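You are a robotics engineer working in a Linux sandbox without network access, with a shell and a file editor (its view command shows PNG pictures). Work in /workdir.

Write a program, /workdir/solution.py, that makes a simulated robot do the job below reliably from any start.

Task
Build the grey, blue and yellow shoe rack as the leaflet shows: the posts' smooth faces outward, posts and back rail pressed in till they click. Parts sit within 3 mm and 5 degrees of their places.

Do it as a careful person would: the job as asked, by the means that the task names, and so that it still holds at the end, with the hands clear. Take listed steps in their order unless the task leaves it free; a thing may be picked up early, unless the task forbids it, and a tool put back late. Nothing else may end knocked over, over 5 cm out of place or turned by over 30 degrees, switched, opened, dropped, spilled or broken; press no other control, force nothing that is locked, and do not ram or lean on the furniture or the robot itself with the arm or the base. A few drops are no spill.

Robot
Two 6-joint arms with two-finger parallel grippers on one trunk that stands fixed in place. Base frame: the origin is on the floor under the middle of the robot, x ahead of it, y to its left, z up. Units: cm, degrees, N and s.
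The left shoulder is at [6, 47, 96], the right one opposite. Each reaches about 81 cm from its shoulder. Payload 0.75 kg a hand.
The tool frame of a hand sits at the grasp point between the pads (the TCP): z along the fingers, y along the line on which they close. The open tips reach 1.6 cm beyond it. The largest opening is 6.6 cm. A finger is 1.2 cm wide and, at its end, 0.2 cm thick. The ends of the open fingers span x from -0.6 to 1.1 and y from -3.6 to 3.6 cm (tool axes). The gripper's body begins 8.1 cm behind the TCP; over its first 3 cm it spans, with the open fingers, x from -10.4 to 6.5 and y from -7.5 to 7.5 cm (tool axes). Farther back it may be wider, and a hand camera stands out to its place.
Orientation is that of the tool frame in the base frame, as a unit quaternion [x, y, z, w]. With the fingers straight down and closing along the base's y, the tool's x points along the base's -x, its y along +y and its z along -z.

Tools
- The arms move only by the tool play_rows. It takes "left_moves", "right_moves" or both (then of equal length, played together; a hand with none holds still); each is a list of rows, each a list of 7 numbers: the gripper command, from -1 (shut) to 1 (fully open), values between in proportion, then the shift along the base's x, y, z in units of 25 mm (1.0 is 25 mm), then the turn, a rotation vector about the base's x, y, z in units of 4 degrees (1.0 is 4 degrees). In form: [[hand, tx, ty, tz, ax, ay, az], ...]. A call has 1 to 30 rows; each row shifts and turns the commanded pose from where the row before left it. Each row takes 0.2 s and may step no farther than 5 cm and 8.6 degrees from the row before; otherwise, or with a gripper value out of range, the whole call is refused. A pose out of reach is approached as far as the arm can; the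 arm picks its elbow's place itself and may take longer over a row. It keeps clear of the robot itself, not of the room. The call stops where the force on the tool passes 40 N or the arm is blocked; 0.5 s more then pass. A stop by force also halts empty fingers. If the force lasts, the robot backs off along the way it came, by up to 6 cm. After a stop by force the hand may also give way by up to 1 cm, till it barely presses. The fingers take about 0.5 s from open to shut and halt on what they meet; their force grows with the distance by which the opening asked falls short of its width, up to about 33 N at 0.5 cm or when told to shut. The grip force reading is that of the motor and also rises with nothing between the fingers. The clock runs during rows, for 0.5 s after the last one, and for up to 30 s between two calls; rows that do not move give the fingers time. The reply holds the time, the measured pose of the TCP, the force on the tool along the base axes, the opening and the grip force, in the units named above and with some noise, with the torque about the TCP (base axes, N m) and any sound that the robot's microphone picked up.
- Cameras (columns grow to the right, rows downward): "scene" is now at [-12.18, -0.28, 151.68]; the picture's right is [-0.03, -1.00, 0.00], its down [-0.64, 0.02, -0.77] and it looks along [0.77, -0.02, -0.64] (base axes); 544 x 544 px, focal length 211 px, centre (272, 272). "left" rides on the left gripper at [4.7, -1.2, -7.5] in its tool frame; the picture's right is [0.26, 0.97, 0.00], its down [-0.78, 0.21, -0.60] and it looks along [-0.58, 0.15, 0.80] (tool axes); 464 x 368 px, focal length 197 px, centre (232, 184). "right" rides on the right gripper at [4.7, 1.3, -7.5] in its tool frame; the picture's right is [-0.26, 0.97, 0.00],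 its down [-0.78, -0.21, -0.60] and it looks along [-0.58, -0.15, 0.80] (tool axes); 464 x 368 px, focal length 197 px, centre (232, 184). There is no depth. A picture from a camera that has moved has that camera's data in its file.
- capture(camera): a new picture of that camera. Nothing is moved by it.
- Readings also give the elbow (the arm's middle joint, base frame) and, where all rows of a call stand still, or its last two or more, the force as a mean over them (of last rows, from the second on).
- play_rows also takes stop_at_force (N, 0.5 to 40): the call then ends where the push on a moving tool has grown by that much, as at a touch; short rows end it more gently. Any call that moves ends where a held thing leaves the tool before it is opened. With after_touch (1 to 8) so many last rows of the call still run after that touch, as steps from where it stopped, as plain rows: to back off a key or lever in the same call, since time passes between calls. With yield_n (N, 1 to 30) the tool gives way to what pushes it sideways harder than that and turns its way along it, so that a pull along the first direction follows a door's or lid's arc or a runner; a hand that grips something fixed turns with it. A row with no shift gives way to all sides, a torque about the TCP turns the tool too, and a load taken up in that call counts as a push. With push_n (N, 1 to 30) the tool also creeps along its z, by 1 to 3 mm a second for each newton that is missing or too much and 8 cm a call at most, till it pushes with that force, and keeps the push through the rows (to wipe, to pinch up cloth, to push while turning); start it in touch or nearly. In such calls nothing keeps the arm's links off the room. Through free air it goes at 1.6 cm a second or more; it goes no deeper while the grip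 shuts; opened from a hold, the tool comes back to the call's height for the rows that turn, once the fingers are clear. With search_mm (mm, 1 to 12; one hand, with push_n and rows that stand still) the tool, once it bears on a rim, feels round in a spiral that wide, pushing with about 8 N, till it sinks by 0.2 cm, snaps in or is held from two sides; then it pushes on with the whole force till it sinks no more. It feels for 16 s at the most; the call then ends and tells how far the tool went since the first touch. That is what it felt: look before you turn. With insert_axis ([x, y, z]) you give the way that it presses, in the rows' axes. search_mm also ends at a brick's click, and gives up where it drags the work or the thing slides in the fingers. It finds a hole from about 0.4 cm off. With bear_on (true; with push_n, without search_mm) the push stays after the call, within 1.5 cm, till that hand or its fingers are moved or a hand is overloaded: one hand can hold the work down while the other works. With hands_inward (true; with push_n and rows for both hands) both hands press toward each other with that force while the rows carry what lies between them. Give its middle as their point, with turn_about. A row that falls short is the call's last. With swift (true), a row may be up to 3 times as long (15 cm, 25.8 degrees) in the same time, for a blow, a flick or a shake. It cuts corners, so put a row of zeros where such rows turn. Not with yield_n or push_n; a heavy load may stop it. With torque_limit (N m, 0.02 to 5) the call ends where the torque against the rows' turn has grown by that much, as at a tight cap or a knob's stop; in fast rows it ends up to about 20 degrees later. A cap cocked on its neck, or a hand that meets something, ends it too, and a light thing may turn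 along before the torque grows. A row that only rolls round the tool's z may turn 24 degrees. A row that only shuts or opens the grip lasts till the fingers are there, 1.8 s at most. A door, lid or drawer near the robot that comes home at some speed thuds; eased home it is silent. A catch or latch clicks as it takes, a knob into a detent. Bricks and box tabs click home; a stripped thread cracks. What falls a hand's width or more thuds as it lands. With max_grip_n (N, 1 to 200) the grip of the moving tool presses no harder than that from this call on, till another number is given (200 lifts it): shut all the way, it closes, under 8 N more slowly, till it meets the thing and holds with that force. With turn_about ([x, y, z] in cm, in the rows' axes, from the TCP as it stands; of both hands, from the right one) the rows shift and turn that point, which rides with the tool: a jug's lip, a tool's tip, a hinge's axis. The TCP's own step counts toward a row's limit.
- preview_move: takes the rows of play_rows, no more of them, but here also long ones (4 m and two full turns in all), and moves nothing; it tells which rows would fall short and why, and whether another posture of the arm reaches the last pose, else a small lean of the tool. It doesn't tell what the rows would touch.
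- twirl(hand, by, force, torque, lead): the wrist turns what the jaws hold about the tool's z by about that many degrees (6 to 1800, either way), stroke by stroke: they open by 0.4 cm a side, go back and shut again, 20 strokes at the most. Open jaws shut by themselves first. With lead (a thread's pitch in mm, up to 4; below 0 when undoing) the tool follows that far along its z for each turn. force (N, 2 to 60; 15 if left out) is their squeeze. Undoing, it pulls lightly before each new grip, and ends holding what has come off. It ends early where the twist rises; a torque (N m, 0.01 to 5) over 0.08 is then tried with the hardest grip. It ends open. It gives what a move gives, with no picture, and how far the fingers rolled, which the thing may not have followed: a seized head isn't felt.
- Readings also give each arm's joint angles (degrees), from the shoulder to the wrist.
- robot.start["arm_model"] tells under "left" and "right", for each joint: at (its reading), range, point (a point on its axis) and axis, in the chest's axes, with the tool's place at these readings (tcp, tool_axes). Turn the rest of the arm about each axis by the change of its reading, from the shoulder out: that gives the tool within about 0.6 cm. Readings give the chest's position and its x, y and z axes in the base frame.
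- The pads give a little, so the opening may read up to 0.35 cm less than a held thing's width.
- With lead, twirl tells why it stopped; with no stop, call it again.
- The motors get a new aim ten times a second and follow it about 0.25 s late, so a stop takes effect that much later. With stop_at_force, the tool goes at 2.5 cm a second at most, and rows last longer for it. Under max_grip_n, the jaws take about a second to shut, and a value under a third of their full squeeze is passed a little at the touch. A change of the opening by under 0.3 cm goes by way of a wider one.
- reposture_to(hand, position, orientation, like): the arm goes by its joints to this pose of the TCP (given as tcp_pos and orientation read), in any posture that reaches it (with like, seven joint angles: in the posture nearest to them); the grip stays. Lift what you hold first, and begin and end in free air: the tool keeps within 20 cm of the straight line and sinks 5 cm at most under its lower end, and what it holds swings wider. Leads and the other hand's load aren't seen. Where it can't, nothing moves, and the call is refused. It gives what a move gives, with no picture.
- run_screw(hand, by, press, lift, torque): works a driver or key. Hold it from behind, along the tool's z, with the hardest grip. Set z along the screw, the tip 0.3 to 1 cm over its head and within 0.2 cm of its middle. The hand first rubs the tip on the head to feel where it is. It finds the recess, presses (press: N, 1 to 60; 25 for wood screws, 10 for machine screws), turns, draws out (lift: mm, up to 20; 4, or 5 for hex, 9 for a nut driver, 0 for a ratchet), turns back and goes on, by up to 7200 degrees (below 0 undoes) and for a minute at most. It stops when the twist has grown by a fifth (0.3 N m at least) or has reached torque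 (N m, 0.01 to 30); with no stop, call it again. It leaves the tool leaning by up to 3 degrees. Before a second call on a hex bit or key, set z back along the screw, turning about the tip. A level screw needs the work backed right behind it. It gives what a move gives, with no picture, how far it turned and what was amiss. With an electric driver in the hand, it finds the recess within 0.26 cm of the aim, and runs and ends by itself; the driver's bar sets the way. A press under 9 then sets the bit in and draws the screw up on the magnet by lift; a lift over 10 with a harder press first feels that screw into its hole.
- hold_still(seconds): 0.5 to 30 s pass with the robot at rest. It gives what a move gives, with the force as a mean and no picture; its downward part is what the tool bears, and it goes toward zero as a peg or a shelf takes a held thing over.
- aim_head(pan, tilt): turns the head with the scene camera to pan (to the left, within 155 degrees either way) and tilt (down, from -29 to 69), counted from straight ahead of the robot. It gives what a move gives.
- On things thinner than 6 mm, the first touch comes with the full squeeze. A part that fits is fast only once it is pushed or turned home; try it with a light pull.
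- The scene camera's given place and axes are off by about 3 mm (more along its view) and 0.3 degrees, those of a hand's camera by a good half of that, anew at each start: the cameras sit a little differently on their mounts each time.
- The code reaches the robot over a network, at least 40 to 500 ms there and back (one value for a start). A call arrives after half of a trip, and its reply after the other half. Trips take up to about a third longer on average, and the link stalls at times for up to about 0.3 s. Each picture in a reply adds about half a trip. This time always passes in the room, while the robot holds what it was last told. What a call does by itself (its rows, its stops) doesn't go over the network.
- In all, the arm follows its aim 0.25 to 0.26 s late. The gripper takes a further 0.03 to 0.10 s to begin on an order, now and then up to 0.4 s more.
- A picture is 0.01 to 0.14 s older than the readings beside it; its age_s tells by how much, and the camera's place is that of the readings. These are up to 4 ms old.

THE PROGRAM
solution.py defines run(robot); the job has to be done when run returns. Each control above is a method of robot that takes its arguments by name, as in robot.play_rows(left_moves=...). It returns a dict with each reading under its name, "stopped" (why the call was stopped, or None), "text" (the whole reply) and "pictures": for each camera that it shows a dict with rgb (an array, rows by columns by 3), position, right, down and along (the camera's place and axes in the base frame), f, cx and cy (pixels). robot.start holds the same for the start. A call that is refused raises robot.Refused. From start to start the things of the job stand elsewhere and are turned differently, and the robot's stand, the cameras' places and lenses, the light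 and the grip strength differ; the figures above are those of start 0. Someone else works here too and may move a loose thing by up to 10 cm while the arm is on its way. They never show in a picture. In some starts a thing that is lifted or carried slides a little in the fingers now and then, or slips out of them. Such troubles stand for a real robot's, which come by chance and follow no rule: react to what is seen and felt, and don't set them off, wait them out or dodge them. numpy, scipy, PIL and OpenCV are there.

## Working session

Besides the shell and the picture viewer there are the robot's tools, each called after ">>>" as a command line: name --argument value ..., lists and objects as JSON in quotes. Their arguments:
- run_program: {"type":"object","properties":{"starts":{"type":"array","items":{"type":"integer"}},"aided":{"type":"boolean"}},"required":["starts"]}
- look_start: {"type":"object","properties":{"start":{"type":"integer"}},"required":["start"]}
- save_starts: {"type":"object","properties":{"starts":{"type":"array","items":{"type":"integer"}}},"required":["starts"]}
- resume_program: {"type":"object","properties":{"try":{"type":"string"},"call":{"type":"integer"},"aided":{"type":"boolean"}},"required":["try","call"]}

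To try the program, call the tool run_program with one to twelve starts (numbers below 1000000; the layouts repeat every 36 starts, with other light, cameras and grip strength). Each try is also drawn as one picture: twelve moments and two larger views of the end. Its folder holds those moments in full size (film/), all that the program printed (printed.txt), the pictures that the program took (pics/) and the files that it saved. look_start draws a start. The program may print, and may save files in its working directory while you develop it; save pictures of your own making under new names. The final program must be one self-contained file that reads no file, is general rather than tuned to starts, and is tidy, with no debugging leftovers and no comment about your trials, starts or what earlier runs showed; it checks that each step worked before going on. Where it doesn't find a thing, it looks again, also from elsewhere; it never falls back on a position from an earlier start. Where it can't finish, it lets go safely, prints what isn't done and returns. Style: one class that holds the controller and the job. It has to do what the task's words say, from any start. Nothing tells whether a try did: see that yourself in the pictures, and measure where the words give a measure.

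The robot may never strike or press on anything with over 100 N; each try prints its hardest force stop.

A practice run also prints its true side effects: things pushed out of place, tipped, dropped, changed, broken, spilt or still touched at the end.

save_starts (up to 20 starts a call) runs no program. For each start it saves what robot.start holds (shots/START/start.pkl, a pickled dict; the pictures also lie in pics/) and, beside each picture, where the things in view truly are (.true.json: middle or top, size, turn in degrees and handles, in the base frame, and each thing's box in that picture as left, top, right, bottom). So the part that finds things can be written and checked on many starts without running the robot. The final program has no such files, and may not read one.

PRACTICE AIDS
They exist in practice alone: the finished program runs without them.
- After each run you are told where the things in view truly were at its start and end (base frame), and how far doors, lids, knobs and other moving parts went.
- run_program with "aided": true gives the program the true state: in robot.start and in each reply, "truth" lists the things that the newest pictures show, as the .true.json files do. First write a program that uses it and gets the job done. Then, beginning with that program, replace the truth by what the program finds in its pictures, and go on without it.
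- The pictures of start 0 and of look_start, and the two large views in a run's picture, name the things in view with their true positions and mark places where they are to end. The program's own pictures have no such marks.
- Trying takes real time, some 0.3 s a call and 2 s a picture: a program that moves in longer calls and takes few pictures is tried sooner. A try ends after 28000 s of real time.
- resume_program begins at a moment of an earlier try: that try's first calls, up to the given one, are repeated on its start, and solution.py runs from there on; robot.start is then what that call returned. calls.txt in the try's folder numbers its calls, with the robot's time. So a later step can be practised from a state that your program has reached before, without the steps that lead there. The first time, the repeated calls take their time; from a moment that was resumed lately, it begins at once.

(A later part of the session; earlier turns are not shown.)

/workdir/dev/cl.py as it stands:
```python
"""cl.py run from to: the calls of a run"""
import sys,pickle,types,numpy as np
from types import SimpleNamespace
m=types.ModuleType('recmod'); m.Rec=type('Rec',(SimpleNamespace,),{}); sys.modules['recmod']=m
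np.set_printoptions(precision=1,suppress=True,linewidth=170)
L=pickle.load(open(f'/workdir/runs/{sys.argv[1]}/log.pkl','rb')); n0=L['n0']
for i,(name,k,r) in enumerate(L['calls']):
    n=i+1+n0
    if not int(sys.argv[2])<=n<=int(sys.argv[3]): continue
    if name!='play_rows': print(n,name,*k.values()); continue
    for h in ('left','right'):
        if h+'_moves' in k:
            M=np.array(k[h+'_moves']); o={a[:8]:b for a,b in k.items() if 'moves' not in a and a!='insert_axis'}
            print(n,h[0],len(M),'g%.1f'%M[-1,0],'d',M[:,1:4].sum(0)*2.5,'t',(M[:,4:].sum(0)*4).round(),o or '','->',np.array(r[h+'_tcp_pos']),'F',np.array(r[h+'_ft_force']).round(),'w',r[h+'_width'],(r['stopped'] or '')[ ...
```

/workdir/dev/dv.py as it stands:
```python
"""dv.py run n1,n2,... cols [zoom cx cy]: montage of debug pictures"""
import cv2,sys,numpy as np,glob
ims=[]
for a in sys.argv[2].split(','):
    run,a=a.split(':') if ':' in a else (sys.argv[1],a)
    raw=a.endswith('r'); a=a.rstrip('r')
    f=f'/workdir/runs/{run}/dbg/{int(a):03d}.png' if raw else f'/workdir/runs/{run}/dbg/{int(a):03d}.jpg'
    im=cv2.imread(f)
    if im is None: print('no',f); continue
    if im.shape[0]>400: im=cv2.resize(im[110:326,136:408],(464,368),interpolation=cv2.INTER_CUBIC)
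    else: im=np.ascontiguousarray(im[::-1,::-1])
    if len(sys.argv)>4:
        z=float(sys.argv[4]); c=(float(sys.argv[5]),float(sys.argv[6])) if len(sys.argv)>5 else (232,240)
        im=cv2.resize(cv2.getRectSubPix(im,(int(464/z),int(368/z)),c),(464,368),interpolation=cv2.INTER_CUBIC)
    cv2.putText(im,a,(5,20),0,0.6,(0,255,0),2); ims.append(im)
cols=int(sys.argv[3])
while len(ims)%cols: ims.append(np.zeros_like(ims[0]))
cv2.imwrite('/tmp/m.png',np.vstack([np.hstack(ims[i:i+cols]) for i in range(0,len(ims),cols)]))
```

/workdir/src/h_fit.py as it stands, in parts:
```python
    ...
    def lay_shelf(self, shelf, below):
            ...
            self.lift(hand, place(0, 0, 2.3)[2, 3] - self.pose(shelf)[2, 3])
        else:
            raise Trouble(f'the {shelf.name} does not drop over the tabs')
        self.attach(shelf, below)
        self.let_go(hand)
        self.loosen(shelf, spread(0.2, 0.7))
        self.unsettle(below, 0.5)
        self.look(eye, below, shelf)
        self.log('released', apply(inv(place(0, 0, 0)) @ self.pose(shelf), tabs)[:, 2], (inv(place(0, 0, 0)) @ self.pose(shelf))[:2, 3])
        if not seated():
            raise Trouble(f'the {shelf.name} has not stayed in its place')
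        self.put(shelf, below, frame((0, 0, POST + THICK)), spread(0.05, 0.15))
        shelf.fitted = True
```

>>> run_program --starts '[0,1,2,4,5,7,9,11,12,14,19,21]' --aided true

```text
start 0: the program ran to its end; ended at 1727 s after 632 calls; force stops 0; side effects: none; picture: runs/030_start0/film.png
truly, at the start (base frame, cm): grey rack shelf middle [47.4, 1.4, 75.7], turned -99.0 degrees; grey corner post middle [44.3, -15.8, 76.8], turned -80.0 degrees; grey corner post middle [41.3, -31.1, 83.1], turned -90.0 degrees; grey side post middle [42.4, 19.7, 83.1], turned -90.0 degrees; grey side post middle [42.4, 28.7, 83.1], turned -90.0 degrees; blue rack shelf middle [48.8, 38.8, 88.0], turned 0.0 degrees; blue corner post middle [63.0, -13.9, 75.5], turned 119.0 degrees; blue corner post middle [52.3, -31.1, 83.1], turned -90.0 degrees; blue side post middle [53.4, 19.7, 83.1], turned -90.0 degrees; blue side post middle [53.4, 28.7, 83.1], turned -90.0 degrees; yellow rack shelf middle [48.9, -42.2, 88.0], turned 0.0 degrees; yellow back rail middle [49.0, -53.1, 77.0], turned -6.0 degrees; rack parts board middle [52.9, -1.6, 76.9], turned -90.0 degrees
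truly, at the end (base frame, cm): grey rack shelf middle [49.1, 2.2, 75.7], turned 87.0 degrees; grey corner post middle [38.8, 12.9, 83.1], turned 85.0 degrees; grey corner post middle [37.8, -7.6, 83.1], turned 177.0 degrees; grey side post middle [53.9, -10.2, 83.1], turned -92.0 degrees; grey side post middle [55.0, 14.1, 83.1], turned 87.0 degrees; blue rack shelf middle [49.1, 2.2, 90.5], turned 87.0 degrees; blue corner post middle [37.9, -7.6, 97.9], turned 175.0 degrees; blue corner post middle [38.8, 13.0, 97.9], turned 87.0 degrees; blue side post middle [53.9, -10.1, 97.9], turned -93.0 degrees; blue side post middle [55.1, 14.1, 97.9], turned 87.0 degrees; yellow rack shelf middle [49.1, 2.2, 105.3], turned 87.0 degrees; yellow back rail middle [38.0, 2.7, 107.7], turned 88.0 degrees
The rack is built.
cpu 63 s, 632 calls, time 1726

start 1: the program ran to its end; ended at 1537 s after 620 calls; force stops 0; side effects: none; picture: runs/030_start1/film.png
truly, at the start (base frame, cm): grey rack shelf middle [47.5, 8.0, 75.7], turned 91.0 degrees; grey corner post middle [39.0, -17.5, 83.1], turned -89.0 degrees; grey corner post middle [39.0, -33.0, 76.8], turned 95.0 degrees; grey side post middle [40.0, 24.4, 83.1], turned -90.0 degrees; grey side post middle [40.0, 33.4, 83.1], turned -90.0 degrees; blue rack shelf middle [46.5, 43.5, 88.0], turned 0.0 degrees; blue corner post middle [40.1, -12.2, 76.8], turned 101.0 degrees; blue corner post middle [49.9, -26.4, 83.1], turned -90.0 degrees; blue side post middle [51.0, 24.4, 83.1], turned -90.0 degrees; blue side post middle [51.0, 33.4, 83.1], turned -90.0 degrees; yellow rack shelf middle [46.5, -37.5, 88.0], turned 0.0 degrees; yellow back rail middle [74.0, -18.6, 77.0], turned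 84.0 degrees; rack parts board middle [50.5, 3.0, 76.9], turned -90.0 degrees; green football shirt middle [44.6, 59.7, 77.0], its own corners (two of the hem, then the upper outer ends) [[41.1, 60.8, 74.1], [42.1, 66.6, 74.2], [40.2, 62.9, 76.3], [48.1, 59.7, 74.1]], the middle of its top edge [48.0, 66.0, 74.2], 21% lying open
truly, at the end (base frame, cm): grey rack shelf middle [49.2, 1.9, 75.7], turned 90.0 degrees; grey corner post middle [38.3, -8.3, 83.1], turned -180.0 degrees; grey corner post middle [38.5, 12.3, 83.1], turned 91.0 degrees; grey side post middle [54.7, 14.0, 83.1], turned 88.0 degrees; grey side post middle [54.5, -10.2, 83.1], turned -91.0 degrees; blue rack shelf middle [49.3, 2.0, 90.5], turned 89.0 degrees; blue corner post middle [38.4, -8.2, 97.9], turned 180.0 degrees; blue corner post middle [38.5, 12.3, 97.9], turned 88.0 degrees; blue side post middle [54.8, 14.0, 97.9], turned 90.0 degrees; blue side post middle [54.5, -10.2, 97.9], turned -92.0 degrees; yellow rack shelf middle [49.3, 2.0, 105.3], turned 89.0 degrees; yellow back rail middle [38.1, 2.1, 107.7], turned 89.0 degrees; green football shirt middle [44.6, 59.7, 77.0], its own corners (two of the hem, then the upper outer ends) [[41.1, 60.8, 74.1], [42.1, 66.6, 74.2], [40.2, 62.9, 76.3], [48.1, 59.7, 74.1]], the middle of its top edge [48.0, 66.0, 74.2], 21% lying open
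The rack is built.
cpu 61 s, 620 calls, time 1537

start 2: the program ran to its end; ended at 2648 s after 1132 calls; force stops 0; side effects: none; picture: runs/030_start2/film.png
truly, at the start (base frame, cm): grey rack shelf middle [50.6, -4.6, 75.7], turned -91.0 degrees; grey corner post middle [38.1, -24.7, 83.1], turned -91.0 degrees; grey side post middle [40.1, 17.0, 83.1], turned -91.0 degrees; grey side post middle [40.3, 26.0, 83.1], turned -91.0 degrees; blue rack shelf middle [47.0, 36.0, 88.0], turned -1.0 degrees; blue corner post middle [49.1, -25.0, 83.1], turned -91.0 degrees; blue corner post middle [38.2, -40.6, 76.8], turned 97.0 degrees; blue side post middle [51.1, 16.8, 83.1], turned -91.0 degrees; blue side post middle [51.3, 25.8, 83.1], turned -91.0 degrees; yellow rack shelf middle [45.2, -44.9, 88.0], turned -1.0 degrees; yellow back rail middle [59.7, -31.3, 77.9], turned -91.0 degrees; green football shirt middle [44.6, 49.7, 77.0], its own corners (two of the hem, then the upper outer ends) [[41.1, 50.8, 74.1], [42.1, 56.6, 74.2], [40.2, 52.9, 76.3], [48.1, 49.7, 74.1]], the middle of its top edge [48.0, 56.0, 74.2], 21% lying open; rack parts board middle [50.1, -4.5, 76.9], turned -91.0 degrees
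truly, at the end (base frame, cm): grey rack shelf middle [48.7, -1.2, 75.7], turned 87.0 degrees; grey corner post middle [37.4, -11.0, 83.1], turned 178.0 degrees; grey corner post middle [38.4, 9.6, 83.1], turned 86.0 degrees; grey side post middle [53.5, -13.6, 83.1], turned -94.0 degrees; blue rack shelf middle [48.6, -1.2, 90.5], turned 87.0 degrees; blue corner post middle [37.3, -11.0, 97.9], turned 178.0 degrees; blue corner post middle [38.3, 9.6, 97.9], turned 87.0 degrees; blue side post middle [54.6, 10.6, 97.9], turned 85.0 degrees; blue side post middle [53.4, -13.6, 97.9], turned -94.0 degrees; yellow rack shelf middle [53.4, -56.2, 86.6], turned -161.0 degrees; yellow back rail middle [59.5, -31.1, 77.9], turned -91.0 degrees; green football shirt middle [44.6, 49.7, 77.0], its own corners (two of the hem, then the upper outer ends) [[41.1, 50.8, 74.1], [42.1, 56.6, 74.2], [40.2, 52.9, 76.3], [48.1, 49.7, 74.1]], the middle of its top edge [48.0, 56.0, 74.2], 21% lying open
Not finished, since the yellow shelf does not drop over the tabs. Not in place: yellow shelf, yellow rail.
cpu 86 s, 1132 calls, time 2648

start 4: the program ran to its end; ended at 1845 s after 678 calls; force stops 0; side effects: none; picture: runs/030_start4/film.png
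truly, at the start (base frame, cm): grey rack shelf middle [52.6, 6.0, 75.7], turned -86.0 degrees; grey corner post middle [41.1, -11.3, 76.8], turned -84.0 degrees; grey corner post middle [38.9, -25.6, 83.1], turned -91.0 degrees; grey side post middle [41.1, 25.2, 83.1], turned -91.0 degrees; grey side post middle [41.3, 34.2, 83.1], turned -91.0 degrees; blue rack shelf middle [48.0, 44.1, 88.0], turned -1.0 degrees; blue corner post middle [50.1, -16.9, 83.1], turned -91.0 degrees; blue corner post middle [40.3, -19.4, 78.5], turned 36.0 degrees; blue side post middle [52.1, 24.9, 83.1], turned -91.0 degrees; blue side post middle [52.3, 33.9, 83.1], turned -91.0 degrees; yellow rack shelf middle [46.2, -36.8, 88.0], turned -1.0 degrees; yellow back rail middle [60.7, -23.2, 77.9], turned -91.0 degrees; green football shirt middle [44.6, 59.7, 77.0], its own corners (two of the hem, then the upper outer ends) [[41.1, 60.8, 74.1], [42.1, 66.6, 74.2], [40.2, 62.9, 76.3], [48.1, 59.7, 74.1]], the middle of its top edge [48.0, 66.0, 74.2], 21% lying open; rack parts board middle [51.1, 3.6, 76.9], turned -91.0 degrees
truly, at the end (base frame, cm): grey rack shelf middle [47.1, 2.5, 75.7], turned 87.0 degrees; grey corner post middle [36.9, 13.4, 83.1], turned 88.0 degrees; grey corner post middle [35.8, -7.2, 83.1], turned 176.0 degrees; grey side post middle [53.1, 14.4, 83.1], turned 87.0 degrees; grey side post middle [51.9, -9.9, 83.1], turned -93.0 degrees; blue rack shelf middle [47.1, 2.6, 90.5], turned 87.0 degrees; blue corner post middle [36.9, 13.5, 97.9], turned 91.0 degrees; blue corner post middle [35.8, -7.2, 97.9], turned 177.0 degrees; blue side post middle [53.1, 14.4, 97.9], turned 87.0 degrees; blue side post middle [51.9, -9.8, 97.9], turned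 -93.0 degrees; yellow rack shelf middle [47.2, 2.6, 105.3], turned 87.0 degrees; yellow back rail middle [36.0, 3.1, 107.7], turned 88.0 degrees; green football shirt middle [44.6, 59.7, 77.0], its own corners (two of the hem, then the upper outer ends) [[41.1, 60.8, 74.1], [42.1, 66.6, 74.2], [40.2, 62.9, 76.3], [48.1, 59.7, 74.1]], the middle of its top edge [48.0, 66.0, 74.2], 21% lying open; green football shirt middle [64.4, 64.3, 77.0], its own corners (two of the hem, then the upper outer ends) [[67.9, 63.2, 74.1], [66.9, 57.4, 74.2], [68.8, 61.1, 76.3], [60.9, 64.3, 74.1]], the middle of its top edge [61.0, 58.0, 74.2], 21% lying open
The rack is built.
cpu 69 s, 678 calls, time 1844

start 5: the program ran to its end; ended at 2105 s after 929 calls; force stops 0; side effects: none; picture: runs/030_start5/film.png
truly, at the start (base frame, cm): grey rack shelf middle [45.5, 4.9, 75.7], turned -85.0 degrees; grey corner post middle [33.9, -17.4, 83.1], turned -90.0 degrees; grey corner post middle [33.9, -26.4, 83.1], turned -90.0 degrees; grey side post middle [35.0, 24.4, 83.1], turned -90.0 degrees; grey side post middle [35.0, 33.4, 83.1], turned -90.0 degrees; blue rack shelf middle [41.5, 43.5, 88.0], turned 0.0 degrees; blue corner post middle [44.9, -17.4, 83.1], turned -90.0 degrees; blue corner post middle [43.9, -33.3, 82.9], turned -128.0 degrees; blue side post middle [46.0, 24.4, 83.1], turned -90.0 degrees; blue side post middle [46.0, 33.4, 83.1], turned -90.0 degrees; yellow rack shelf middle [41.5, -37.5, 88.0], turned 0.0 degrees; yellow back rail middle [61.7, -30.2, 76.7], turned 89.0 degrees; rack parts board middle [45.5, 3.0, 76.9], turned -90.0 degrees; green football shirt middle [39.6, 59.7, 77.0], its own corners (two of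 the hem, then the upper outer ends) [[36.1, 60.8, 74.1], [37.1, 66.6, 74.2], [35.2, 62.9, 76.3], [43.1, 59.7, 74.1]], the middle of its top edge [43.0, 66.0, 74.2], 21% lying open; shoe rack leaflet middle [78.3, 28.9, 87.3], turned -90.0 degrees
truly, at the end (base frame, cm): grey rack shelf middle [45.0, 0.3, 75.7], turned 103.0 degrees; grey corner post middle [36.7, -12.0, 83.1], turned -167.0 degrees; grey corner post middle [32.3, 8.1, 83.1], turned 104.0 degrees; blue rack shelf middle [45.1, 0.4, 90.5], turned 103.0 degrees; blue corner post middle [36.8, -12.0, 97.9], turned -168.0 degrees; blue corner post middle [32.3, 8.1, 97.9], turned 102.0 degrees; blue side post middle [51.7, -1.1, 91.7], turned -29.0 degrees; blue side post middle [47.7, 13.4, 97.9], turned 102.0 degrees; yellow rack shelf middle [41.5, -37.5, 88.0], turned 0.0 degrees; yellow back rail middle [61.6, -30.1, 76.7], turned 90.0 degrees; rack parts board middle [45.4, 3.0, 76.9], turned -90.0 degrees
Not finished, since the left hand has missed the blue side post 1. Not in place: blue side post 1, yellow shelf, yellow rail.
cpu 129 s, 929 calls, time 2105

start 7: the program ran to its end; ended at 1488 s after 580 calls; force stops 0; side effects: none; picture: runs/030_start7/film.png
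truly, at the start (base frame, cm): grey rack shelf middle [46.0, -7.0, 75.7], turned -90.0 degrees; grey corner post middle [62.6, -25.4, 78.0], turned -136.0 degrees; grey corner post middle [33.9, -36.4, 83.1], turned -90.0 degrees; grey side post middle [35.0, 14.4, 83.1], turned -90.0 degrees; grey side post middle [35.0, 23.4, 83.1], turned -90.0 degrees; blue rack shelf middle [41.5, 33.5, 88.0], turned 0.0 degrees; blue corner post middle [44.9, -27.4, 83.1], turned -90.0 degrees; blue corner post middle [44.9, -36.4, 83.1], turned -90.0 degrees; blue side post middle [46.0, 14.4, 83.1], turned -90.0 degrees; blue side post middle [46.0, 23.4, 83.1], turned -90.0 degrees; yellow rack shelf middle [41.5, -47.5, 88.0], turned 0.0 degrees; yellow back rail middle [70.5, -24.7, 77.0], turned 114.0 degrees; rack parts board middle [45.5, -7.0, 76.9], turned -90.0 degrees
truly, at the end (base frame, cm): grey rack shelf middle [44.2, -4.0, 75.7], turned 94.0 degrees; grey corner post middle [32.8, 5.6, 83.1], turned 95.0 degrees; grey corner post middle [34.1, -14.9, 83.1], turned -177.0 degrees; grey side post middle [50.4, -15.7, 83.1], turned -86.0 degrees; blue rack shelf middle [44.2, -3.9, 90.5], turned 94.0 degrees; blue corner post middle [34.2, -15.0, 97.9], turned -176.0 degrees; blue corner post middle [32.7, 5.5, 97.9], turned 93.0 degrees; blue side post middle [50.5, -15.7, 97.9], turned -85.0 degrees; blue side post middle [48.8, 8.5, 97.9], turned 92.0 degrees; yellow rack shelf middle [50.9, -81.3, 86.6], turned 129.0 degrees; yellow back rail middle [70.7, -24.6, 77.0], turned 114.0 degrees; green football shirt middle [39.6, 49.7, 77.0], its own corners (two of the hem, then the upper outer ends) [[36.1, 50.8, 74.1], [37.1, 56.6, 74.2], [35.2, 52.9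, 76.3], [43.1, 49.7, 74.1]], the middle of its top edge [43.0, 56.0, 74.2], 21% lying open
Not finished, since the grey shelf is not to be seen. Not in place: yellow shelf, yellow rail.
cpu 53 s, 580 calls, time 1488

start 9: the program ran to its end; ended at 918 s after 378 calls; force stops 0; side effects: none; picture: runs/030_start9/film.png
truly, at the start (base frame, cm): grey rack shelf middle [40.8, -6.2, 75.7], turned 178.0 degrees; grey corner post middle [35.6, -25.6, 83.1], turned -91.0 degrees; grey corner post middle [35.4, -34.6, 83.1], turned -91.0 degrees; grey side post middle [37.7, 16.1, 83.1], turned -91.0 degrees; grey side post middle [38.0, 25.1, 83.1], turned -91.0 degrees; blue rack shelf middle [44.7, 35.1, 88.0], turned -1.0 degrees; blue corner post middle [48.0, -27.7, 76.4], turned 43.0 degrees; blue corner post middle [35.7, -40.7, 76.8], turned 94.0 degrees; blue side post middle [48.7, 15.8, 83.1], turned -91.0 degrees; blue side post middle [49.0, 24.8, 83.1], turned -91.0 degrees; yellow rack shelf middle [42.6, -45.9, 88.0], turned -1.0 degrees; yellow back rail middle [67.9, -27.3, 76.2], turned -80.0 degrees; rack parts board middle [47.7, -5.5, 76.9], turned -91.0 degrees
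truly, at the end (base frame, cm): grey rack shelf middle [43.0, -7.9, 75.7], turned 87.0 degrees; grey corner post middle [31.7, -17.6, 83.1], turned 178.0 degrees; grey corner post middle [32.7, 2.9, 83.1], turned 86.0 degrees; grey side post middle [47.8, -20.2, 83.1], turned -94.0 degrees; grey side post middle [49.0, 4.0, 83.1], turned 86.0 degrees; blue rack shelf middle [43.0, 29.7, 88.0], turned -1.0 degrees; blue corner post middle [41.8, -60.9, 74.2], turned 111.0 degrees; blue corner post middle [35.0, -46.2, 76.8], turned 94.0 degrees; blue side post middle [47.2, 10.5, 83.1], turned -91.0 degrees; blue side post middle [47.3, 18.7, 83.1], turned -91.0 degrees; yellow rack shelf middle [42.0, -51.2, 88.0], turned -1.0 degrees; yellow back rail middle [68.5, -27.3, 75.8], turned -83.0 degrees; green football shirt middle [39.6, 49.7, 77.0], its own corners (two of the hem, then the upper outer ends) [[36.1, 50.8, 74.1], [37.1, 56.6, 74.2], [35.2, 52.9, 76.3], [43.1, 49.7, 74.1]], the middle of its top edge [43.0, 56.0, 74.2], 21% lying open; green football shirt middle [59.4, 54.3, 77.0], its own corners (two of the hem, then the upper outer ends) [[62.9, 53.2, 74.1], [61.9, 47.4, 74.2], [63.8, 51.1, 76.3], [55.9, 54.3, 74.1]], the middle of its top edge [56.0, 48.0, 74.2], 21% lying open
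AttributeError: 'Rec' object has no attribute 'length'
cpu 60 s, 378 calls, time 918

start 11: the program ran to its end; ended at 1081 s after 472 calls; force stops 0; side effects: none; picture: runs/030_start11/film.png
truly, at the start (base frame, cm): grey rack shelf middle [57.9, 15.5, 75.7], turned -177.0 degrees; grey corner post middle [42.6, 3.0, 75.1], turned -170.0 degrees; grey corner post middle [43.9, -26.2, 82.9], turned -126.0 degrees; grey side post middle [40.4, 31.2, 83.1], turned -90.0 degrees; grey side post middle [40.3, 40.2, 83.1], turned -90.0 degrees; blue rack shelf middle [46.7, 50.4, 88.0], turned 0.0 degrees; blue corner post middle [50.6, -10.5, 83.1], turned -90.0 degrees; blue corner post middle [50.6, -19.5, 83.1], turned -90.0 degrees; blue side post middle [51.4, 31.3, 83.1], turned -90.0 degrees; blue side post middle [51.3, 40.3, 83.1], turned -90.0 degrees; yellow rack shelf middle [47.3, -30.6, 88.0], turned 0.0 degrees; yellow back rail middle [72.2, -21.5, 76.2], turned -100.0 degrees; rack parts board middle [51.0, 9.9, 76.9], turned -90.0 degrees
truly, at the end (base frame, cm): grey rack shelf middle [49.2, 7.6, 75.7], turned 97.0 degrees; grey corner post middle [37.2, 16.5, 83.1], turned 96.0 degrees; grey corner post middle [39.7, -3.9, 83.1], turned -174.0 degrees; blue rack shelf middle [49.1, 7.6, 90.5], turned 97.0 degrees; blue corner post middle [37.2, 16.5, 97.9], turned 98.0 degrees; blue corner post middle [39.7, -4.0, 97.9], turned -176.0 degrees; blue side post middle [51.4, 31.3, 83.1], turned -90.0 degrees; blue side post middle [53.0, 20.3, 97.9], turned 96.0 degrees; yellow rack shelf middle [47.3, -30.5, 88.0], turned 0.0 degrees; yellow back rail middle [72.3, -21.5, 76.2], turned -100.0 degrees
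Not finished, since no grip takes the blue side post 1 to its place. Not in place: blue side post 1, yellow shelf, yellow rail.
cpu 61 s, 472 calls, time 1081

start 12: the program ran to its end; ended at 3241 s after 1257 calls; force stops 0; side effects: none; picture: runs/030_start12/film.png
truly, at the start (base frame, cm): grey rack shelf middle [47.8, 3.9, 75.7], turned -173.0 degrees; grey corner post middle [37.7, -16.2, 76.9], turned 94.0 degrees; grey corner post middle [36.1, -29.9, 83.1], turned -88.0 degrees; grey side post middle [35.4, 20.9, 83.1], turned -88.0 degrees; grey side post middle [35.1, 29.9, 83.1], turned -88.0 degrees; blue rack shelf middle [41.2, 40.2, 88.0], turned 2.0 degrees; blue corner post middle [47.6, -21.3, 83.3], turned -88.0 degrees; blue corner post middle [45.0, -29.8, 78.5], turned -28.0 degrees; blue side post middle [46.4, 21.3, 83.1], turned -88.0 degrees; blue side post middle [46.1, 30.3, 83.1], turned -88.0 degrees; yellow rack shelf middle [44.0, -40.7, 88.0], turned 2.0 degrees; yellow back rail middle [57.7, -26.2, 77.9], turned -88.0 degrees; rack parts board middle [46.6, -0.1, 76.9], turned -88.0 degrees; green football shirt middle [39.6, 54.7, 77.0], its own corners (two of the hem, then the upper outer ends) [[36.1, 55.8, 74.1], [37.1, 61.6, 74.2], [35.2, 57.9, 76.3], [43.1, 54.7, 74.1]], the middle of its top edge [43.0, 61.0, 74.2], 21% lying open
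truly, at the end (base frame, cm): grey rack shelf middle [43.0, -1.1, 75.7], turned 99.0 degrees; grey corner post middle [30.8, 7.4, 83.1], turned 100.0 degrees; grey corner post middle [33.9, -12.9, 83.1], turned -172.0 degrees; grey side post middle [50.2, -12.2, 83.1], turned -81.0 degrees; blue rack shelf middle [43.0, -1.0, 90.5], turned 99.0 degrees; blue corner post middle [34.0, -12.9, 97.9], turned -172.0 degrees; blue corner post middle [30.8, 7.5, 97.9], turned 99.0 degrees; blue side post middle [50.2, -12.2, 97.9], turned -83.0 degrees; blue side post middle [46.5, 11.8, 97.9], turned 99.0 degrees; yellow rack shelf middle [52.0, -61.1, 86.6], turned 151.0 degrees; yellow back rail middle [57.7, -26.3, 77.9], turned -88.0 degrees
Not finished, since the yellow shelf does not drop over the tabs. Not in place: yellow shelf, yellow rail.
cpu 109 s, 1257 calls, time 3241

start 14: the program ran to its end; ended at 1487 s after 567 calls; force stops 0; side effects: none; picture: runs/030_start14/film.png
truly, at the start (base frame, cm): grey rack shelf middle [42.9, 2.2, 75.7], turned 12.0 degrees; grey corner post middle [36.5, -20.7, 83.1], turned -88.0 degrees; grey corner post middle [36.8, -29.7, 83.1], turned -88.0 degrees; grey side post middle [36.3, 21.1, 83.1], turned -88.0 degrees; grey side post middle [36.0, 30.1, 83.1], turned -88.0 degrees; blue rack shelf middle [42.2, 40.4, 88.0], turned 2.0 degrees; blue corner post middle [47.5, -20.4, 83.1], turned -88.0 degrees; blue corner post middle [47.8, -29.4, 83.1], turned -88.0 degrees; blue side post middle [47.3, 21.4, 83.1], turned -88.0 degrees; blue side post middle [47.0, 30.4, 83.1], turned -88.0 degrees; yellow rack shelf middle [44.7, -40.6, 88.0], turned 2.0 degrees; yellow back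 rail middle [46.9, -53.3, 77.0], turned -2.0 degrees; rack parts board middle [47.5, 0.0, 76.9], turned -88.0 degrees; green football shirt middle [39.6, 54.7, 77.0], its own corners (two of the hem, then the upper outer ends) [[36.1, 55.8, 74.1], [37.1, 61.6, 74.2], [35.2, 57.9, 76.3], [43.1, 54.7, 74.1]], the middle of its top edge [43.0, 61.0, 74.2], 21% lying open
truly, at the end (base frame, cm): grey rack shelf middle [44.9, 0.3, 75.7], turned 89.0 degrees; grey corner post middle [34.0, -9.8, 83.1], turned 179.0 degrees; grey corner post middle [34.2, 10.7, 83.1], turned 89.0 degrees; grey side post middle [50.4, 12.4, 83.1], turned 89.0 degrees; grey side post middle [50.1, -11.9, 83.1], turned -91.0 degrees; blue rack shelf middle [44.9, 0.3, 90.5], turned 89.0 degrees; blue corner post middle [34.0, -10.0, 97.9], turned 178.0 degrees; blue corner post middle [34.2, 10.6, 97.9], turned 88.0 degrees; blue side post middle [50.2, -11.9, 97.9], turned -89.0 degrees; blue side post middle [50.4, 12.3, 97.9], turned 89.0 degrees; yellow rack shelf middle [44.9, 0.2, 105.3], turned 90.0 degrees; yellow back rail middle [33.7, 0.3, 107.7], turned 90.0 degrees; green football shirt middle [39.6, 54.7, 77.0], its own corners (two of the hem, then the upper outer ends) [[36.1, 55.8, 74.1], [37.1, 61.6, 74.2], [35.2, 57.9, 76.3], [43.1, 54.7, 74.1]], the middle of its top edge [43.0, 61.0, 74.2], 21% lying open
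The rack is built.
cpu 47 s, 567 calls, time 1486

start 19: the program ran to its end; ended at 2181 s after 742 calls; force stops 0; side effects: gr post1 back left on the floor; picture: runs/030_start19/film.png
truly, at the start (base frame, cm): grey rack shelf middle [51.8, -5.1, 75.7], turned 171.0 degrees; grey corner post middle [38.9, -27.4, 83.1], turned -90.0 degrees; grey corner post middle [53.7, -43.2, 77.6], turned -91.0 degrees; grey side post middle [40.0, 14.4, 83.1], turned -90.0 degrees; grey side post middle [40.0, 23.4, 83.1], turned -90.0 degrees; blue rack shelf middle [46.5, 33.5, 88.0], turned 0.0 degrees; blue corner post middle [49.9, -27.4, 83.1], turned -90.0 degrees; blue corner post middle [49.1, -42.0, 78.1], turned 90.0 degrees; blue side post middle [51.0, 14.4, 83.1], turned -90.0 degrees; blue side post middle [51.0, 23.4, 83.1], turned -90.0 degrees; yellow rack shelf middle [46.5, -47.5, 88.0], turned 0.0 degrees; yellow back rail middle [77.8, -31.2, 77.0], turned 62.0 degrees; rack parts board middle [50.5, -7.0, 76.9], turned -90.0 degrees
truly, at the end (base frame, cm): grey rack shelf middle [47.9, -4.1, 75.7], turned 95.0 degrees; grey corner post middle [38.0, -15.2, 83.1], turned -175.0 degrees; grey corner post middle [36.3, 5.3, 83.1], turned 95.0 degrees; grey side post middle [52.3, 8.4, 83.1], turned 95.0 degrees; grey side post middle [54.3, -15.7, 83.1], turned -84.0 degrees; blue rack shelf middle [48.0, -4.1, 90.5], turned 95.0 degrees; blue corner post middle [38.1, -15.2, 97.9], turned -175.0 degrees; blue corner post middle [34.9, -1.9, 0.2], turned 55.0 degrees; blue side post middle [51.0, 14.4, 83.1], turned -90.0 degrees; blue side post middle [51.0, 23.4, 83.1], turned -90.0 degrees; yellow rack shelf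 middle [46.4, -47.5, 88.0], turned -1.0 degrees; yellow back rail middle [77.8, -31.2, 77.0], turned 62.0 degrees
Not finished, since the blue corner post 2 is not to be found. Not in place: blue corner post 2, blue side post 1, blue side post 2, yellow shelf, yellow rail.
cpu 121 s, 742 calls, time 2180

start 21: the program ran to its end; ended at 2730 s after 1170 calls; force stops 0; side effects: none; picture: runs/030_start21/film.png
truly, at the start (base frame, cm): grey rack shelf middle [52.3, -2.0, 75.7], turned -5.0 degrees; grey corner post middle [33.9, -22.5, 83.1], turned -90.0 degrees; grey corner post middle [36.3, -37.6, 82.8], turned -130.0 degrees; grey side post middle [35.0, 19.3, 83.1], turned -90.0 degrees; grey side post middle [35.0, 28.3, 83.1], turned -90.0 degrees; blue rack shelf middle [42.0, 38.5, 88.0], turned 0.0 degrees; blue corner post middle [45.9, -16.1, 75.9], turned 115.0 degrees; blue corner post middle [44.9, -31.5, 83.1], turned -90.0 degrees; blue side post middle [46.0, 19.3, 83.1], turned -90.0 degrees; blue side post middle [46.0, 28.3, 83.1], turned -90.0 degrees; yellow rack shelf middle [41.5, -42.5, 88.0], turned 0.0 degrees; yellow back rail middle [76.1, -18.7, 77.0], turned 109.0 degrees; rack parts board middle [45.5, -2.0, 76.9], turned -90.0 degrees; green football shirt middle [39.6, 54.7, 77.0], its own corners (two of the hem, then the upper outer ends) [[36.1, 55.8, 74.1], [37.1, 61.6, 74.2], [35.2, 57.9, 76.3], [43.1, 54.7, 74.1]], the middle of its top edge [43.0, 61.0, 74.2], 21% lying open
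truly, at the end (base frame, cm): grey rack shelf middle [48.8, 0.4, 75.7], turned 89.0 degrees; grey corner post middle [37.8, -9.6, 83.1], turned 179.0 degrees; grey corner post middle [38.3, 11.0, 83.1], turned 89.0 degrees; blue rack shelf middle [48.8, 0.4, 90.5], turned 89.0 degrees; blue corner post middle [38.3, 11.0, 97.9], turned 90.0 degrees; blue corner post middle [37.7, -9.6, 97.9], turned 180.0 degrees; blue side post middle [53.9, -11.8, 97.9], turned -89.0 degrees; blue side post middle [54.5, 12.4, 97.9], turned 88.0 degrees; yellow rack shelf middle [63.2, -60.7, 86.6], turned -11.0 degrees; yellow back rail middle [76.1, -18.7, 77.0], turned 109.0 degrees; green football shirt middle [39.6, 54.7, 77.0], its own corners (two of the hem, then the upper outer ends) [[36.1, 55.8, 74.1], [37.1, 61.6, 74.2], [35.2, 57.9, 76.3], [43.1, 54.7, 74.1]], the middle of its top edge [43.0, 61.0, 74.2], 21% lying open
Not finished, since the yellow shelf does not drop over the tabs. Not in place: yellow shelf, yellow rail.
cpu 101 s, 1170 calls, time 2730
```

```bash
cd /workdir; ls runs | tail -14; for r in runs/030_*; do echo "== $r $(ls -l --time-style=+%T $r/printed.txt | awk '{print $6}')"; grep -E "TROUBLE|VERDICT" $r/notes.txt | sed -E 's/TROUBLE //' | cut -c1-150 | awk '{printf "%s; ", $0} END{print ""}' | cut -c1-900; done
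```

```text
029_start3
029_start33
030_start0
030_start1
030_start11
030_start12
030_start14
030_start19
030_start2
030_start21
030_start4
030_start5
030_start7
030_start9
== runs/030_start0 02:02:01
[632] VERDICT 0.17/0.06/0 0.08/0.06/0 0.15/0.03/0 0.08/0.03/0 0.07/0.06/0 0.25/0.06/0 0.13/0.03/0 0.15/0.03/0 0.00/-0.03/0 0.00/-0.06/0 0.10/-0.04/0; 
== runs/030_start1 02:01:06
[161] the grey shelf has been moved; [620] VERDICT 0.14/0.06/0 0.14/0.06/0 0.22/0.03/0 0.14/0.03/0 0.04/0.06/0 0.21/0.06/0 0.10/0.03/0 0.21/0.03/0 0.14/-0.03/0 0.14/-0.06/0 0.21/-0.04/0; 
== runs/030_start11 01:54:13
[469] no grip takes the blue side post 1 to its place; [472] no grip takes the blue side post 1 to its place; [472] no grip takes the blue side post 1 to its place; [472] no grip takes the blue side post 1 to its place; [472] no grip takes the blue side post 1 to its place; [472] no grip takes the blue side post 1 to its place; [472] no grip takes the blue side post 1 to its place; [472] no grip takes the blue side post 1 to its place; [472] no grip takes the blue side post 1 to its place; [472] no grip takes the blue side post 1 to its place; [472] VERDICT ? 0.06/0.06/0 0.02/0.03/0 0.05/0.03/0 0.15/0.06/0 0.19/0.06/0 0.19/0.03/0 0.10/-0.03/0; 
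== runs/030_start12 02:48:11
[641] the yellow shelf does not drop over the tabs; [707] the yellow shelf does not drop over the tabs; [774] the yellow shelf does not drop over the tabs; [841] the yellow shelf does not drop over the tabs; [911] the yellow shelf does not drop over the tabs; [976] the yellow shelf does not drop over the tabs; [1041] the yellow shelf does not drop over the tabs; [1104] the yellow shelf does not drop over the tabs; [1170] the yellow shelf does not drop over the tabs; [1235] the yellow shelf does not drop over the tabs; [1257] VERDICT ? 0.09/0.06/0 0.14/0.03/0 0.10/0.03/0 0.07/0.06/0 0.14/0.06/0 0.14/0.03/0 0.06/0.03/0 0.10/-0.03/0; 
== runs/030_start14 02:00:04
[567] VERDICT 0.10/0.06/0 0.12/0.06/0 0.20/0.03/0 0.21/0.03/0 0.23/0.06/0 0.10/0.06/0 0.03/0.03/0 0.22/0.03/0 0.00/-0.03/0 0.10/-0.06/0 0.20/-0.04/0; 
== runs/030_start19 02:04:22
[357] the blue corner post 2 has been moved; [396] the blue corner post 2 is not to be found; [439] the blue corner post 2 is not to be found; [481] the blue corner post 2 is not to be found; [525] the blue corner post 2 is not to be found; [565] the blue corner post 2 is not to be found; [610] the blue corner post 2 is not to be found; [651] the blue corner post 2 is not to be found; [697] the blue corner post 2 is not to be found; [740] the blue corner post 2 is not to be found; [742] VERDICT 0.12/0.06/0 0.10/0.06/0 0.14/0.03/0 0.08/0.06/0 0.15/0.06/0 0.10/-0.03/0; 
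== runs/030_start2 02:29:39
[60] the grey shelf has been moved; [370] the right hand has missed the blue corner post 1; [625] the grey shelf has been moved; [665] the grey shelf has been moved; [695] the grey shelf has been moved; [698] the grey shelf is not to be seen; [782] the yellow shelf does not drop over the tabs; [850] the yellow shelf does not drop over the tabs; [913] the yellow shelf does not drop over the tabs; [979] the yellow shelf does not drop over the tabs; [1045] the yellow shelf does not drop over the tabs; [1112] the yellow shelf does not drop over the tabs; [1132] VERDICT 0.08/0.06/0 0.08/0.06/0 0.09/0.03/0 0.15/0.03/0 ? 0.07/0.06/0 0.24/0.03/0 0.17/0.03/0 0.10/-0.03/0; 
== runs/030_start21 02:35:37
[562] the yellow shelf does not drop over the tabs; [628] the yellow shelf does not drop over the tabs; [693] the yellow shelf does not drop over the tabs; [757] the yellow shelf does not drop over the tabs; [824] the yellow shelf does not drop over the tabs; [888] the yellow shelf does not drop over the tabs; [953] the yellow shelf does not drop over the tabs; [1020] the yellow shelf does not drop over the tabs; [1084] the yellow shelf does not drop over the tabs; [1150] the yellow shelf does not drop over the tabs; [1170] VERDICT 0.12/0.06/0 0.17/0.06/0 0.17/0.03/0 0.16/0.03/0 0.05/0.06/0 0.20/0.06/0 0.20/0.03/0 0.05/0.03/0 0.00/-0.03/0; 
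== runs/030_start4 02:04:22
[176] the grey corner post 2 has shifted in the fingers; [518] no way for the right arm; [678] VERDICT 0.07/0.06/0 0.05/0.06/0 0.15/0.03/0 0.05/0.03/0 0.15/0.06/0 0.07/0.06/0 0.15/0.03/0 0.13/0.03/0 0.10/-0.03/0 0.14/-0.06/0 0.06/-0.04/0; 
== runs/030_start5 02:15:30
[236] the grey corner post 2 does not go in; [438] the blue shelf has shifted in the fingers; [636] the blue side post 1 has shifted in the fingers; [687] the blue side post 1 has slipped out of the fingers; [760] the blue side post 1 is not to be found; [780] the right hand has missed the blue side post 1; [793] the right hand has missed the blue side post 1; [819] the right hand has missed the blue side post 1; [838] the right hand has missed the blue side post 1; [873] the right hand has missed the blue side post 1; [901] the left hand has missed the blue side post 1; [913] the left hand has missed the blue side post 1; [929] VERDICT 0.20/0.06/0 0.24/0.06/0 0.18/0.03/0 0.24/0.03/0 ? ? 0.07/0.03/0 0.14/-0.03/0; 
== runs/030_start7 01:59:01
[551] the grey shelf has been moved; [554] the grey shelf is not to be seen; [555] the grey shelf is not to be seen; [556] the grey shelf is not to be seen; [557] the grey shelf is not to be seen; [558] the grey shelf is not to be seen; [559] the grey shelf is not to be seen; [560] the grey shelf is not to be seen; [561] the grey shelf is not to be seen; [562] the grey shelf is not to be seen; [580] VERDICT ? 0.15/0.06/0 0.08/0.03/0 0.04/0.03/0 ? ? 0.05/0.03/0 0.05/0.03/0 0.10/-0.03/0; 
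== runs/030_start9 01:52:05
[46] the right hand has missed the blue corner post 1; [169] the right hand has missed the grey corner post 2; [277] the grey side post 2 has been moved; [324] the right hand has missed the grey side post 2; [373] the blue shelf has been moved; 
```

```bash
cd /workdir && for s in 12 21 2; do grep -E "spiral|released|MARK lay|take .* shelf|TRUTH .*shelf" runs/030_start$s/notes.txt | sed -E 's/  */ /g' | cut -c1-120 | head -22; echo; done; for s in 0 1 4 14 5 7 11 19; do echo $s $(grep -E "spiral|released" runs/030_start$s/notes.txt | sed -E 's/  */ /g; s/spiral//; s/released/R/' ); done | cut -c1-700
```

```text
[314] MARK lay blue shelf
[318] take left blue shelf [ 1.5 -11.4 -0.8] [0. 1. 0.] 1.7 at [43. 41. 99.] [-0. 0. -1.]
[330] take right blue shelf [-10.9 5. -0.8] [ 0.9 -0.4 0. ] 1.7 at [ 33. -4. 100.] [0.9 0.4 0.1]
[352] spiral [-0.09 -0.07 -0.04 -0.01] [ 0.05 -0.05]
[355] released [-0.02 0.04 -0.01 0.04] [-0.03 -0.08]
[549] MARK lay yellow shelf
[553] take right yellow shelf [ 1.5 -11.4 -0.8] [0. 1. 0.] 1.7 at [ 46. -40. 99.] [ 0. -0. -1.]
[566] take left yellow shelf [-1.5 11.4 -0.8] [-0. -1. 0.] 1.7 at [ 45. 16. 115.] [ 0. -1. 0.2]
[590] spiral [0.12 0.19 0.99 1.06] [-0.03 0.2 ]
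[600] spiral [0.06 0.09 1.03 1.06] [-0.03 0.04]
[610] spiral [0.06 0.16 0.93 1.03] [-0.02 0.1 ]
[620] spiral [0.06 0.25 1.04 1.24] [-0.04 0.08]
[630] spiral [0.06 0.2 0.96 1.1 ] [0.04 0.11]
[640] spiral [0.11 0.09 1.1 1.09] [0.06 0.24]
[643] MARK lay yellow shelf
[655] spiral [0.09 0.16 1.04 1.11] [0.02 0.1 ]
[666] spiral [0.11 0.12 1.04 1.05] [0.01 0.1 ]
[677] spiral [0.1 0.16 0.99 1.06] [0.02 0.1 ]
[687] spiral [0.16 0.33 0.92 1.11] [0.1 0.17]
[697] spiral [0. 0.22 0.91 1.14] [-0.1 0.09]
[706] spiral [0.12 0.07 1.16 1.11] [0.02 0.15]
[709] MARK lay yellow shelf

[278] MARK lay blue shelf
[282] take left blue shelf [ 1.5 -11.4 -0.8] [0. 1. 0.] 1.7 at [ 43. 38. 100.] [ 0. 0. -1.]
[294] take right blue shelf [-10.9 1.5 -0.8] [ 0.9 -0.4 0. ] 1.7 at [ 36. -10. 103.] [ 0.3 1. -0.1]
[315] spiral [ 0.09 0.02 0.03 -0.05] [ 0.02 -0.07]
[318] released [ 0.07 0. -0. -0.08] [-0.01 -0.07]
[472] MARK lay yellow shelf
[476] take right yellow shelf [ 1.5 -11.4 -0.8] [0. 1. 0.] 1.7 at [ 43. -43. 99.] [ 0. -0. -1.]
[486] take left yellow shelf [-1.5 11.4 -0.8] [-0. -1. 0.] 1.7 at [ 38. 6. 112.] [ 0.2 -1. 0.1]
[509] spiral [0.05 0.67 0.7 1.35] [-0.08 0.04]
[519] spiral [0.07 0.59 0.81 1.36] [-0.04 -0.03]
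[529] spiral [0.04 0.44 0.98 1.41] [0.06 0.13]
[540] spiral [0.14 0.68 0.84 1.41] [-0.04 0.08]
[551] spiral [0.07 0.63 0.84 1.44] [-0.01 0.15]
[561] spiral [0.08 0.64 0.79 1.38] [-0.03 -0.08]
[564] MARK lay yellow shelf
[575] spiral [0.1 0.56 0.96 1.44] [-0. 0.11]
[585] spiral [0.1 0.64 0.73 1.31] [0.04 0.21]
[596] spiral [0.09 0.63 0.8 1.38] [-0.04 0.12]
[606] spiral [0.15 0.69 0.88 1.45] [0.02 0.09]
[617] spiral [0.13 0.64 0.79 1.33] [0.02 0.05]
[627] spiral [0.17 0.7 0.76 1.32] [-0.11 -0.03]
[630] MARK lay yellow shelf

[58] TRUTH grey shelf known None off [ 3.5 0.4 -0. ] tilt 0
[66] TRUTH grey shelf known None off [ 0.1 0. -0. ] tilt 0
[317] MARK lay blue shelf
[321] take left blue shelf [ 1.5 -11.4 -0.8] [0. 1. 0.] 1.7 at [48. 36. 99.] [ 0. 0. -1.]
[335] take right blue shelf [-10.9 1.5 -0.8] [ 0.9 -0.4 0. ] 1.7 at [ 41. 0. 100.] [0.8 0.6 0. ]
[357] spiral [ 0.1 -0.01 0.1 -0.02] [-0.1 0.14]
[360] released [ 0.05 -0.08 0.05 -0.08] [-0.07 0.08]
[581] MARK lay yellow shelf
[585] take right yellow shelf [ 1.5 -11.4 -0.8] [0. 1. 0.] 1.7 at [ 47. -45. 99.] [ 0. -0. -1.]
[596] take left yellow shelf [-1.5 11.4 -0.8] [-0. -1. 0.] 1.7 at [ 48. 10. 111.] [-0.2 -1. 0. ]
[618] spiral [-0. 0.04 0.98 1.03] [-0.03 0.09]
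[628] MARK lay yellow shelf
[631] TRUTH grey shelf known None off [ 1.9 -2.3 -0.1] tilt 0
[631] TRUTH blue shelf known None off [ 1.9 -2.3 -0.1] tilt 0
[632] TRUTH grey shelf known None off [ 0.5 -0.5 -0.1] tilt 0
[632] TRUTH blue shelf known None off [ 0.5 -0.6 -0. ] tilt 0
[642] spiral [0.09 0.17 1.05 1.14] [-0.01 -0.16]
[653] spiral [0.1 0.06 1.09 1.04] [-0.05 0.01]
[668] MARK lay yellow shelf
[673] take right yellow shelf [-10.9 1.5 -0.8] [ 0.9 -0.4 0. ] 1.7 at [ 37. -14. 119.] [0.9 0.5 0. ]
[687] TRUTH grey shelf known None off [ 5. -4.8 -0. ] tilt 0
[687] TRUTH blue shelf known None off [ 5. -4.8 -0. ] tilt 0

0 [330] [0.06 0.12 0.04 0.11] [-0.07 0.04] [333] R [0.07 0.1 0.05 0.08] [-0.06 0.04] [589] [-0.07 0.02 -0.03 0.07] [-0.08 -0.13] [592] R [-0.13 -0.08 -0.08 -0.02] [-0.08 -0.11]
1 [319] [-0.06 -0.07 -0.05 -0.06] [ 0.2 -0.06] [322] R [-0.04 -0. -0.05 -0.01] [ 0.22 -0.07] [550] [-0.02 0.03 0.16 0.21] [-0.11 -0.21] [553] R [-0.05 -0.03 0.08 0.1 ] [-0.23 -0.01]
4 [372] [0.05 0.05 0.01 0.01] [-0.03 0.12] [375] R [ 0.03 0.04 -0.02 -0. ] [-0.08 0.11] [609] [-0.13 -0.06 -0.04 0.04] [-0.07 -0.09] [612] R [-0.1 -0.06 -0.06 -0.02] [-0.06 0.24]
14 [272] [ 0.01 -0. 0.02 0.01] [-0.08 -0. ] [275] R [0.02 0.05 0.01 0.04] [-0.09 -0.01] [476] [-0.01 -0.06 0.1 0.04] [-0.07 -0.02] [479] R [ 0.01 -0.04 0.08 0.02] [-0.05 -0.01]
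5 [489] [0.03 0.13 0. 0.12] [0.06 0.08] [492] R [ 0.01 0.02 -0.01 -0.01] [0.05 0.1 ]
7 [306] [-0.06 0.04 -0.04 0.07] [-0.34 -0.04] [309] R [-0.03 -0.02 0.01 0.01] [-0.34 -0.04]
11 [342] [ 0.04 -0.06 0.05 -0.05] [-0.09 -0.04] [345] R [ 0.06 0.11 -0.05 0. ] [-0.04 0.04]
19 [314] [0.03 0.05 0.01 0.03] [0.18 0.3 ] [322] [0.07 0.12 0.19 0.23] [0.12 0.16] [325] R [0.04 0.2 0.13 0.29] [0.09 0.14]
```

```bash
cd /workdir && python3 dev/dv.py 030_start12 586,590,600,030_start21:509,030_start21:519,030_start2:618 3; python3 dev/cl.py 030_start12 584 592
```

```text
no /workdir/runs/030_start12/dbg/586.jpg
584 r 24 g1.0 d [-19.2   7.7  -0.2] t [ -23.   55. -110.]  -> [ 32.5 -10.7 114.9] F [6. 6. 5.] w 6.58  
585 capture right
586 l 3 g-1.0 d [-0.2 -0.  -1.7] t [1. 1. 1.]  -> [ 32.9  -2.8 106.7] F [ 1. -2. -0.] w 1.66  
587 l 3 g-1.0 d [-0.4 -0.4 -0.1] t [ 0. -1. -1.]  -> [ 32.8  -3.  106.2] F [-0. 10. -0.] w 1.66  
588 l 4 g-1.0 d [-0.   0.2  0.8] t [-2.  0. -0.]  -> [ 32.8  -3.1 106.1] F [ 1. -7. -3.] w 1.67  
589 l 29 g-1.0 d [ 0.  -0.1 -0.9] t [1. 0. 0.] {'push_n': 2} -> [ 32.7  -3.  104.9] F [ 0. -0.  6.] w 1.67  
590 capture right
591 l 4 g-1.0 d [-0.   0.1  2.7] t [-1. -0. -0.]  -> [ 32.6  -3.  105. ] F [ 0. -1. -5.] w 1.67  
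592 l 4 g-1.0 d [0.7 0.2 2. ] t [-0.  2.  0.]  -> [ 32.9  -3.1 106.5] F [ 0. -1. -5.] w 1.67  [ WARN:0@0.014] global loadsave.cpp:275 findDecoder imread_('/workdir/runs/030_start12/dbg/586.jpg'): can't open/read file: check file path/integrity
```

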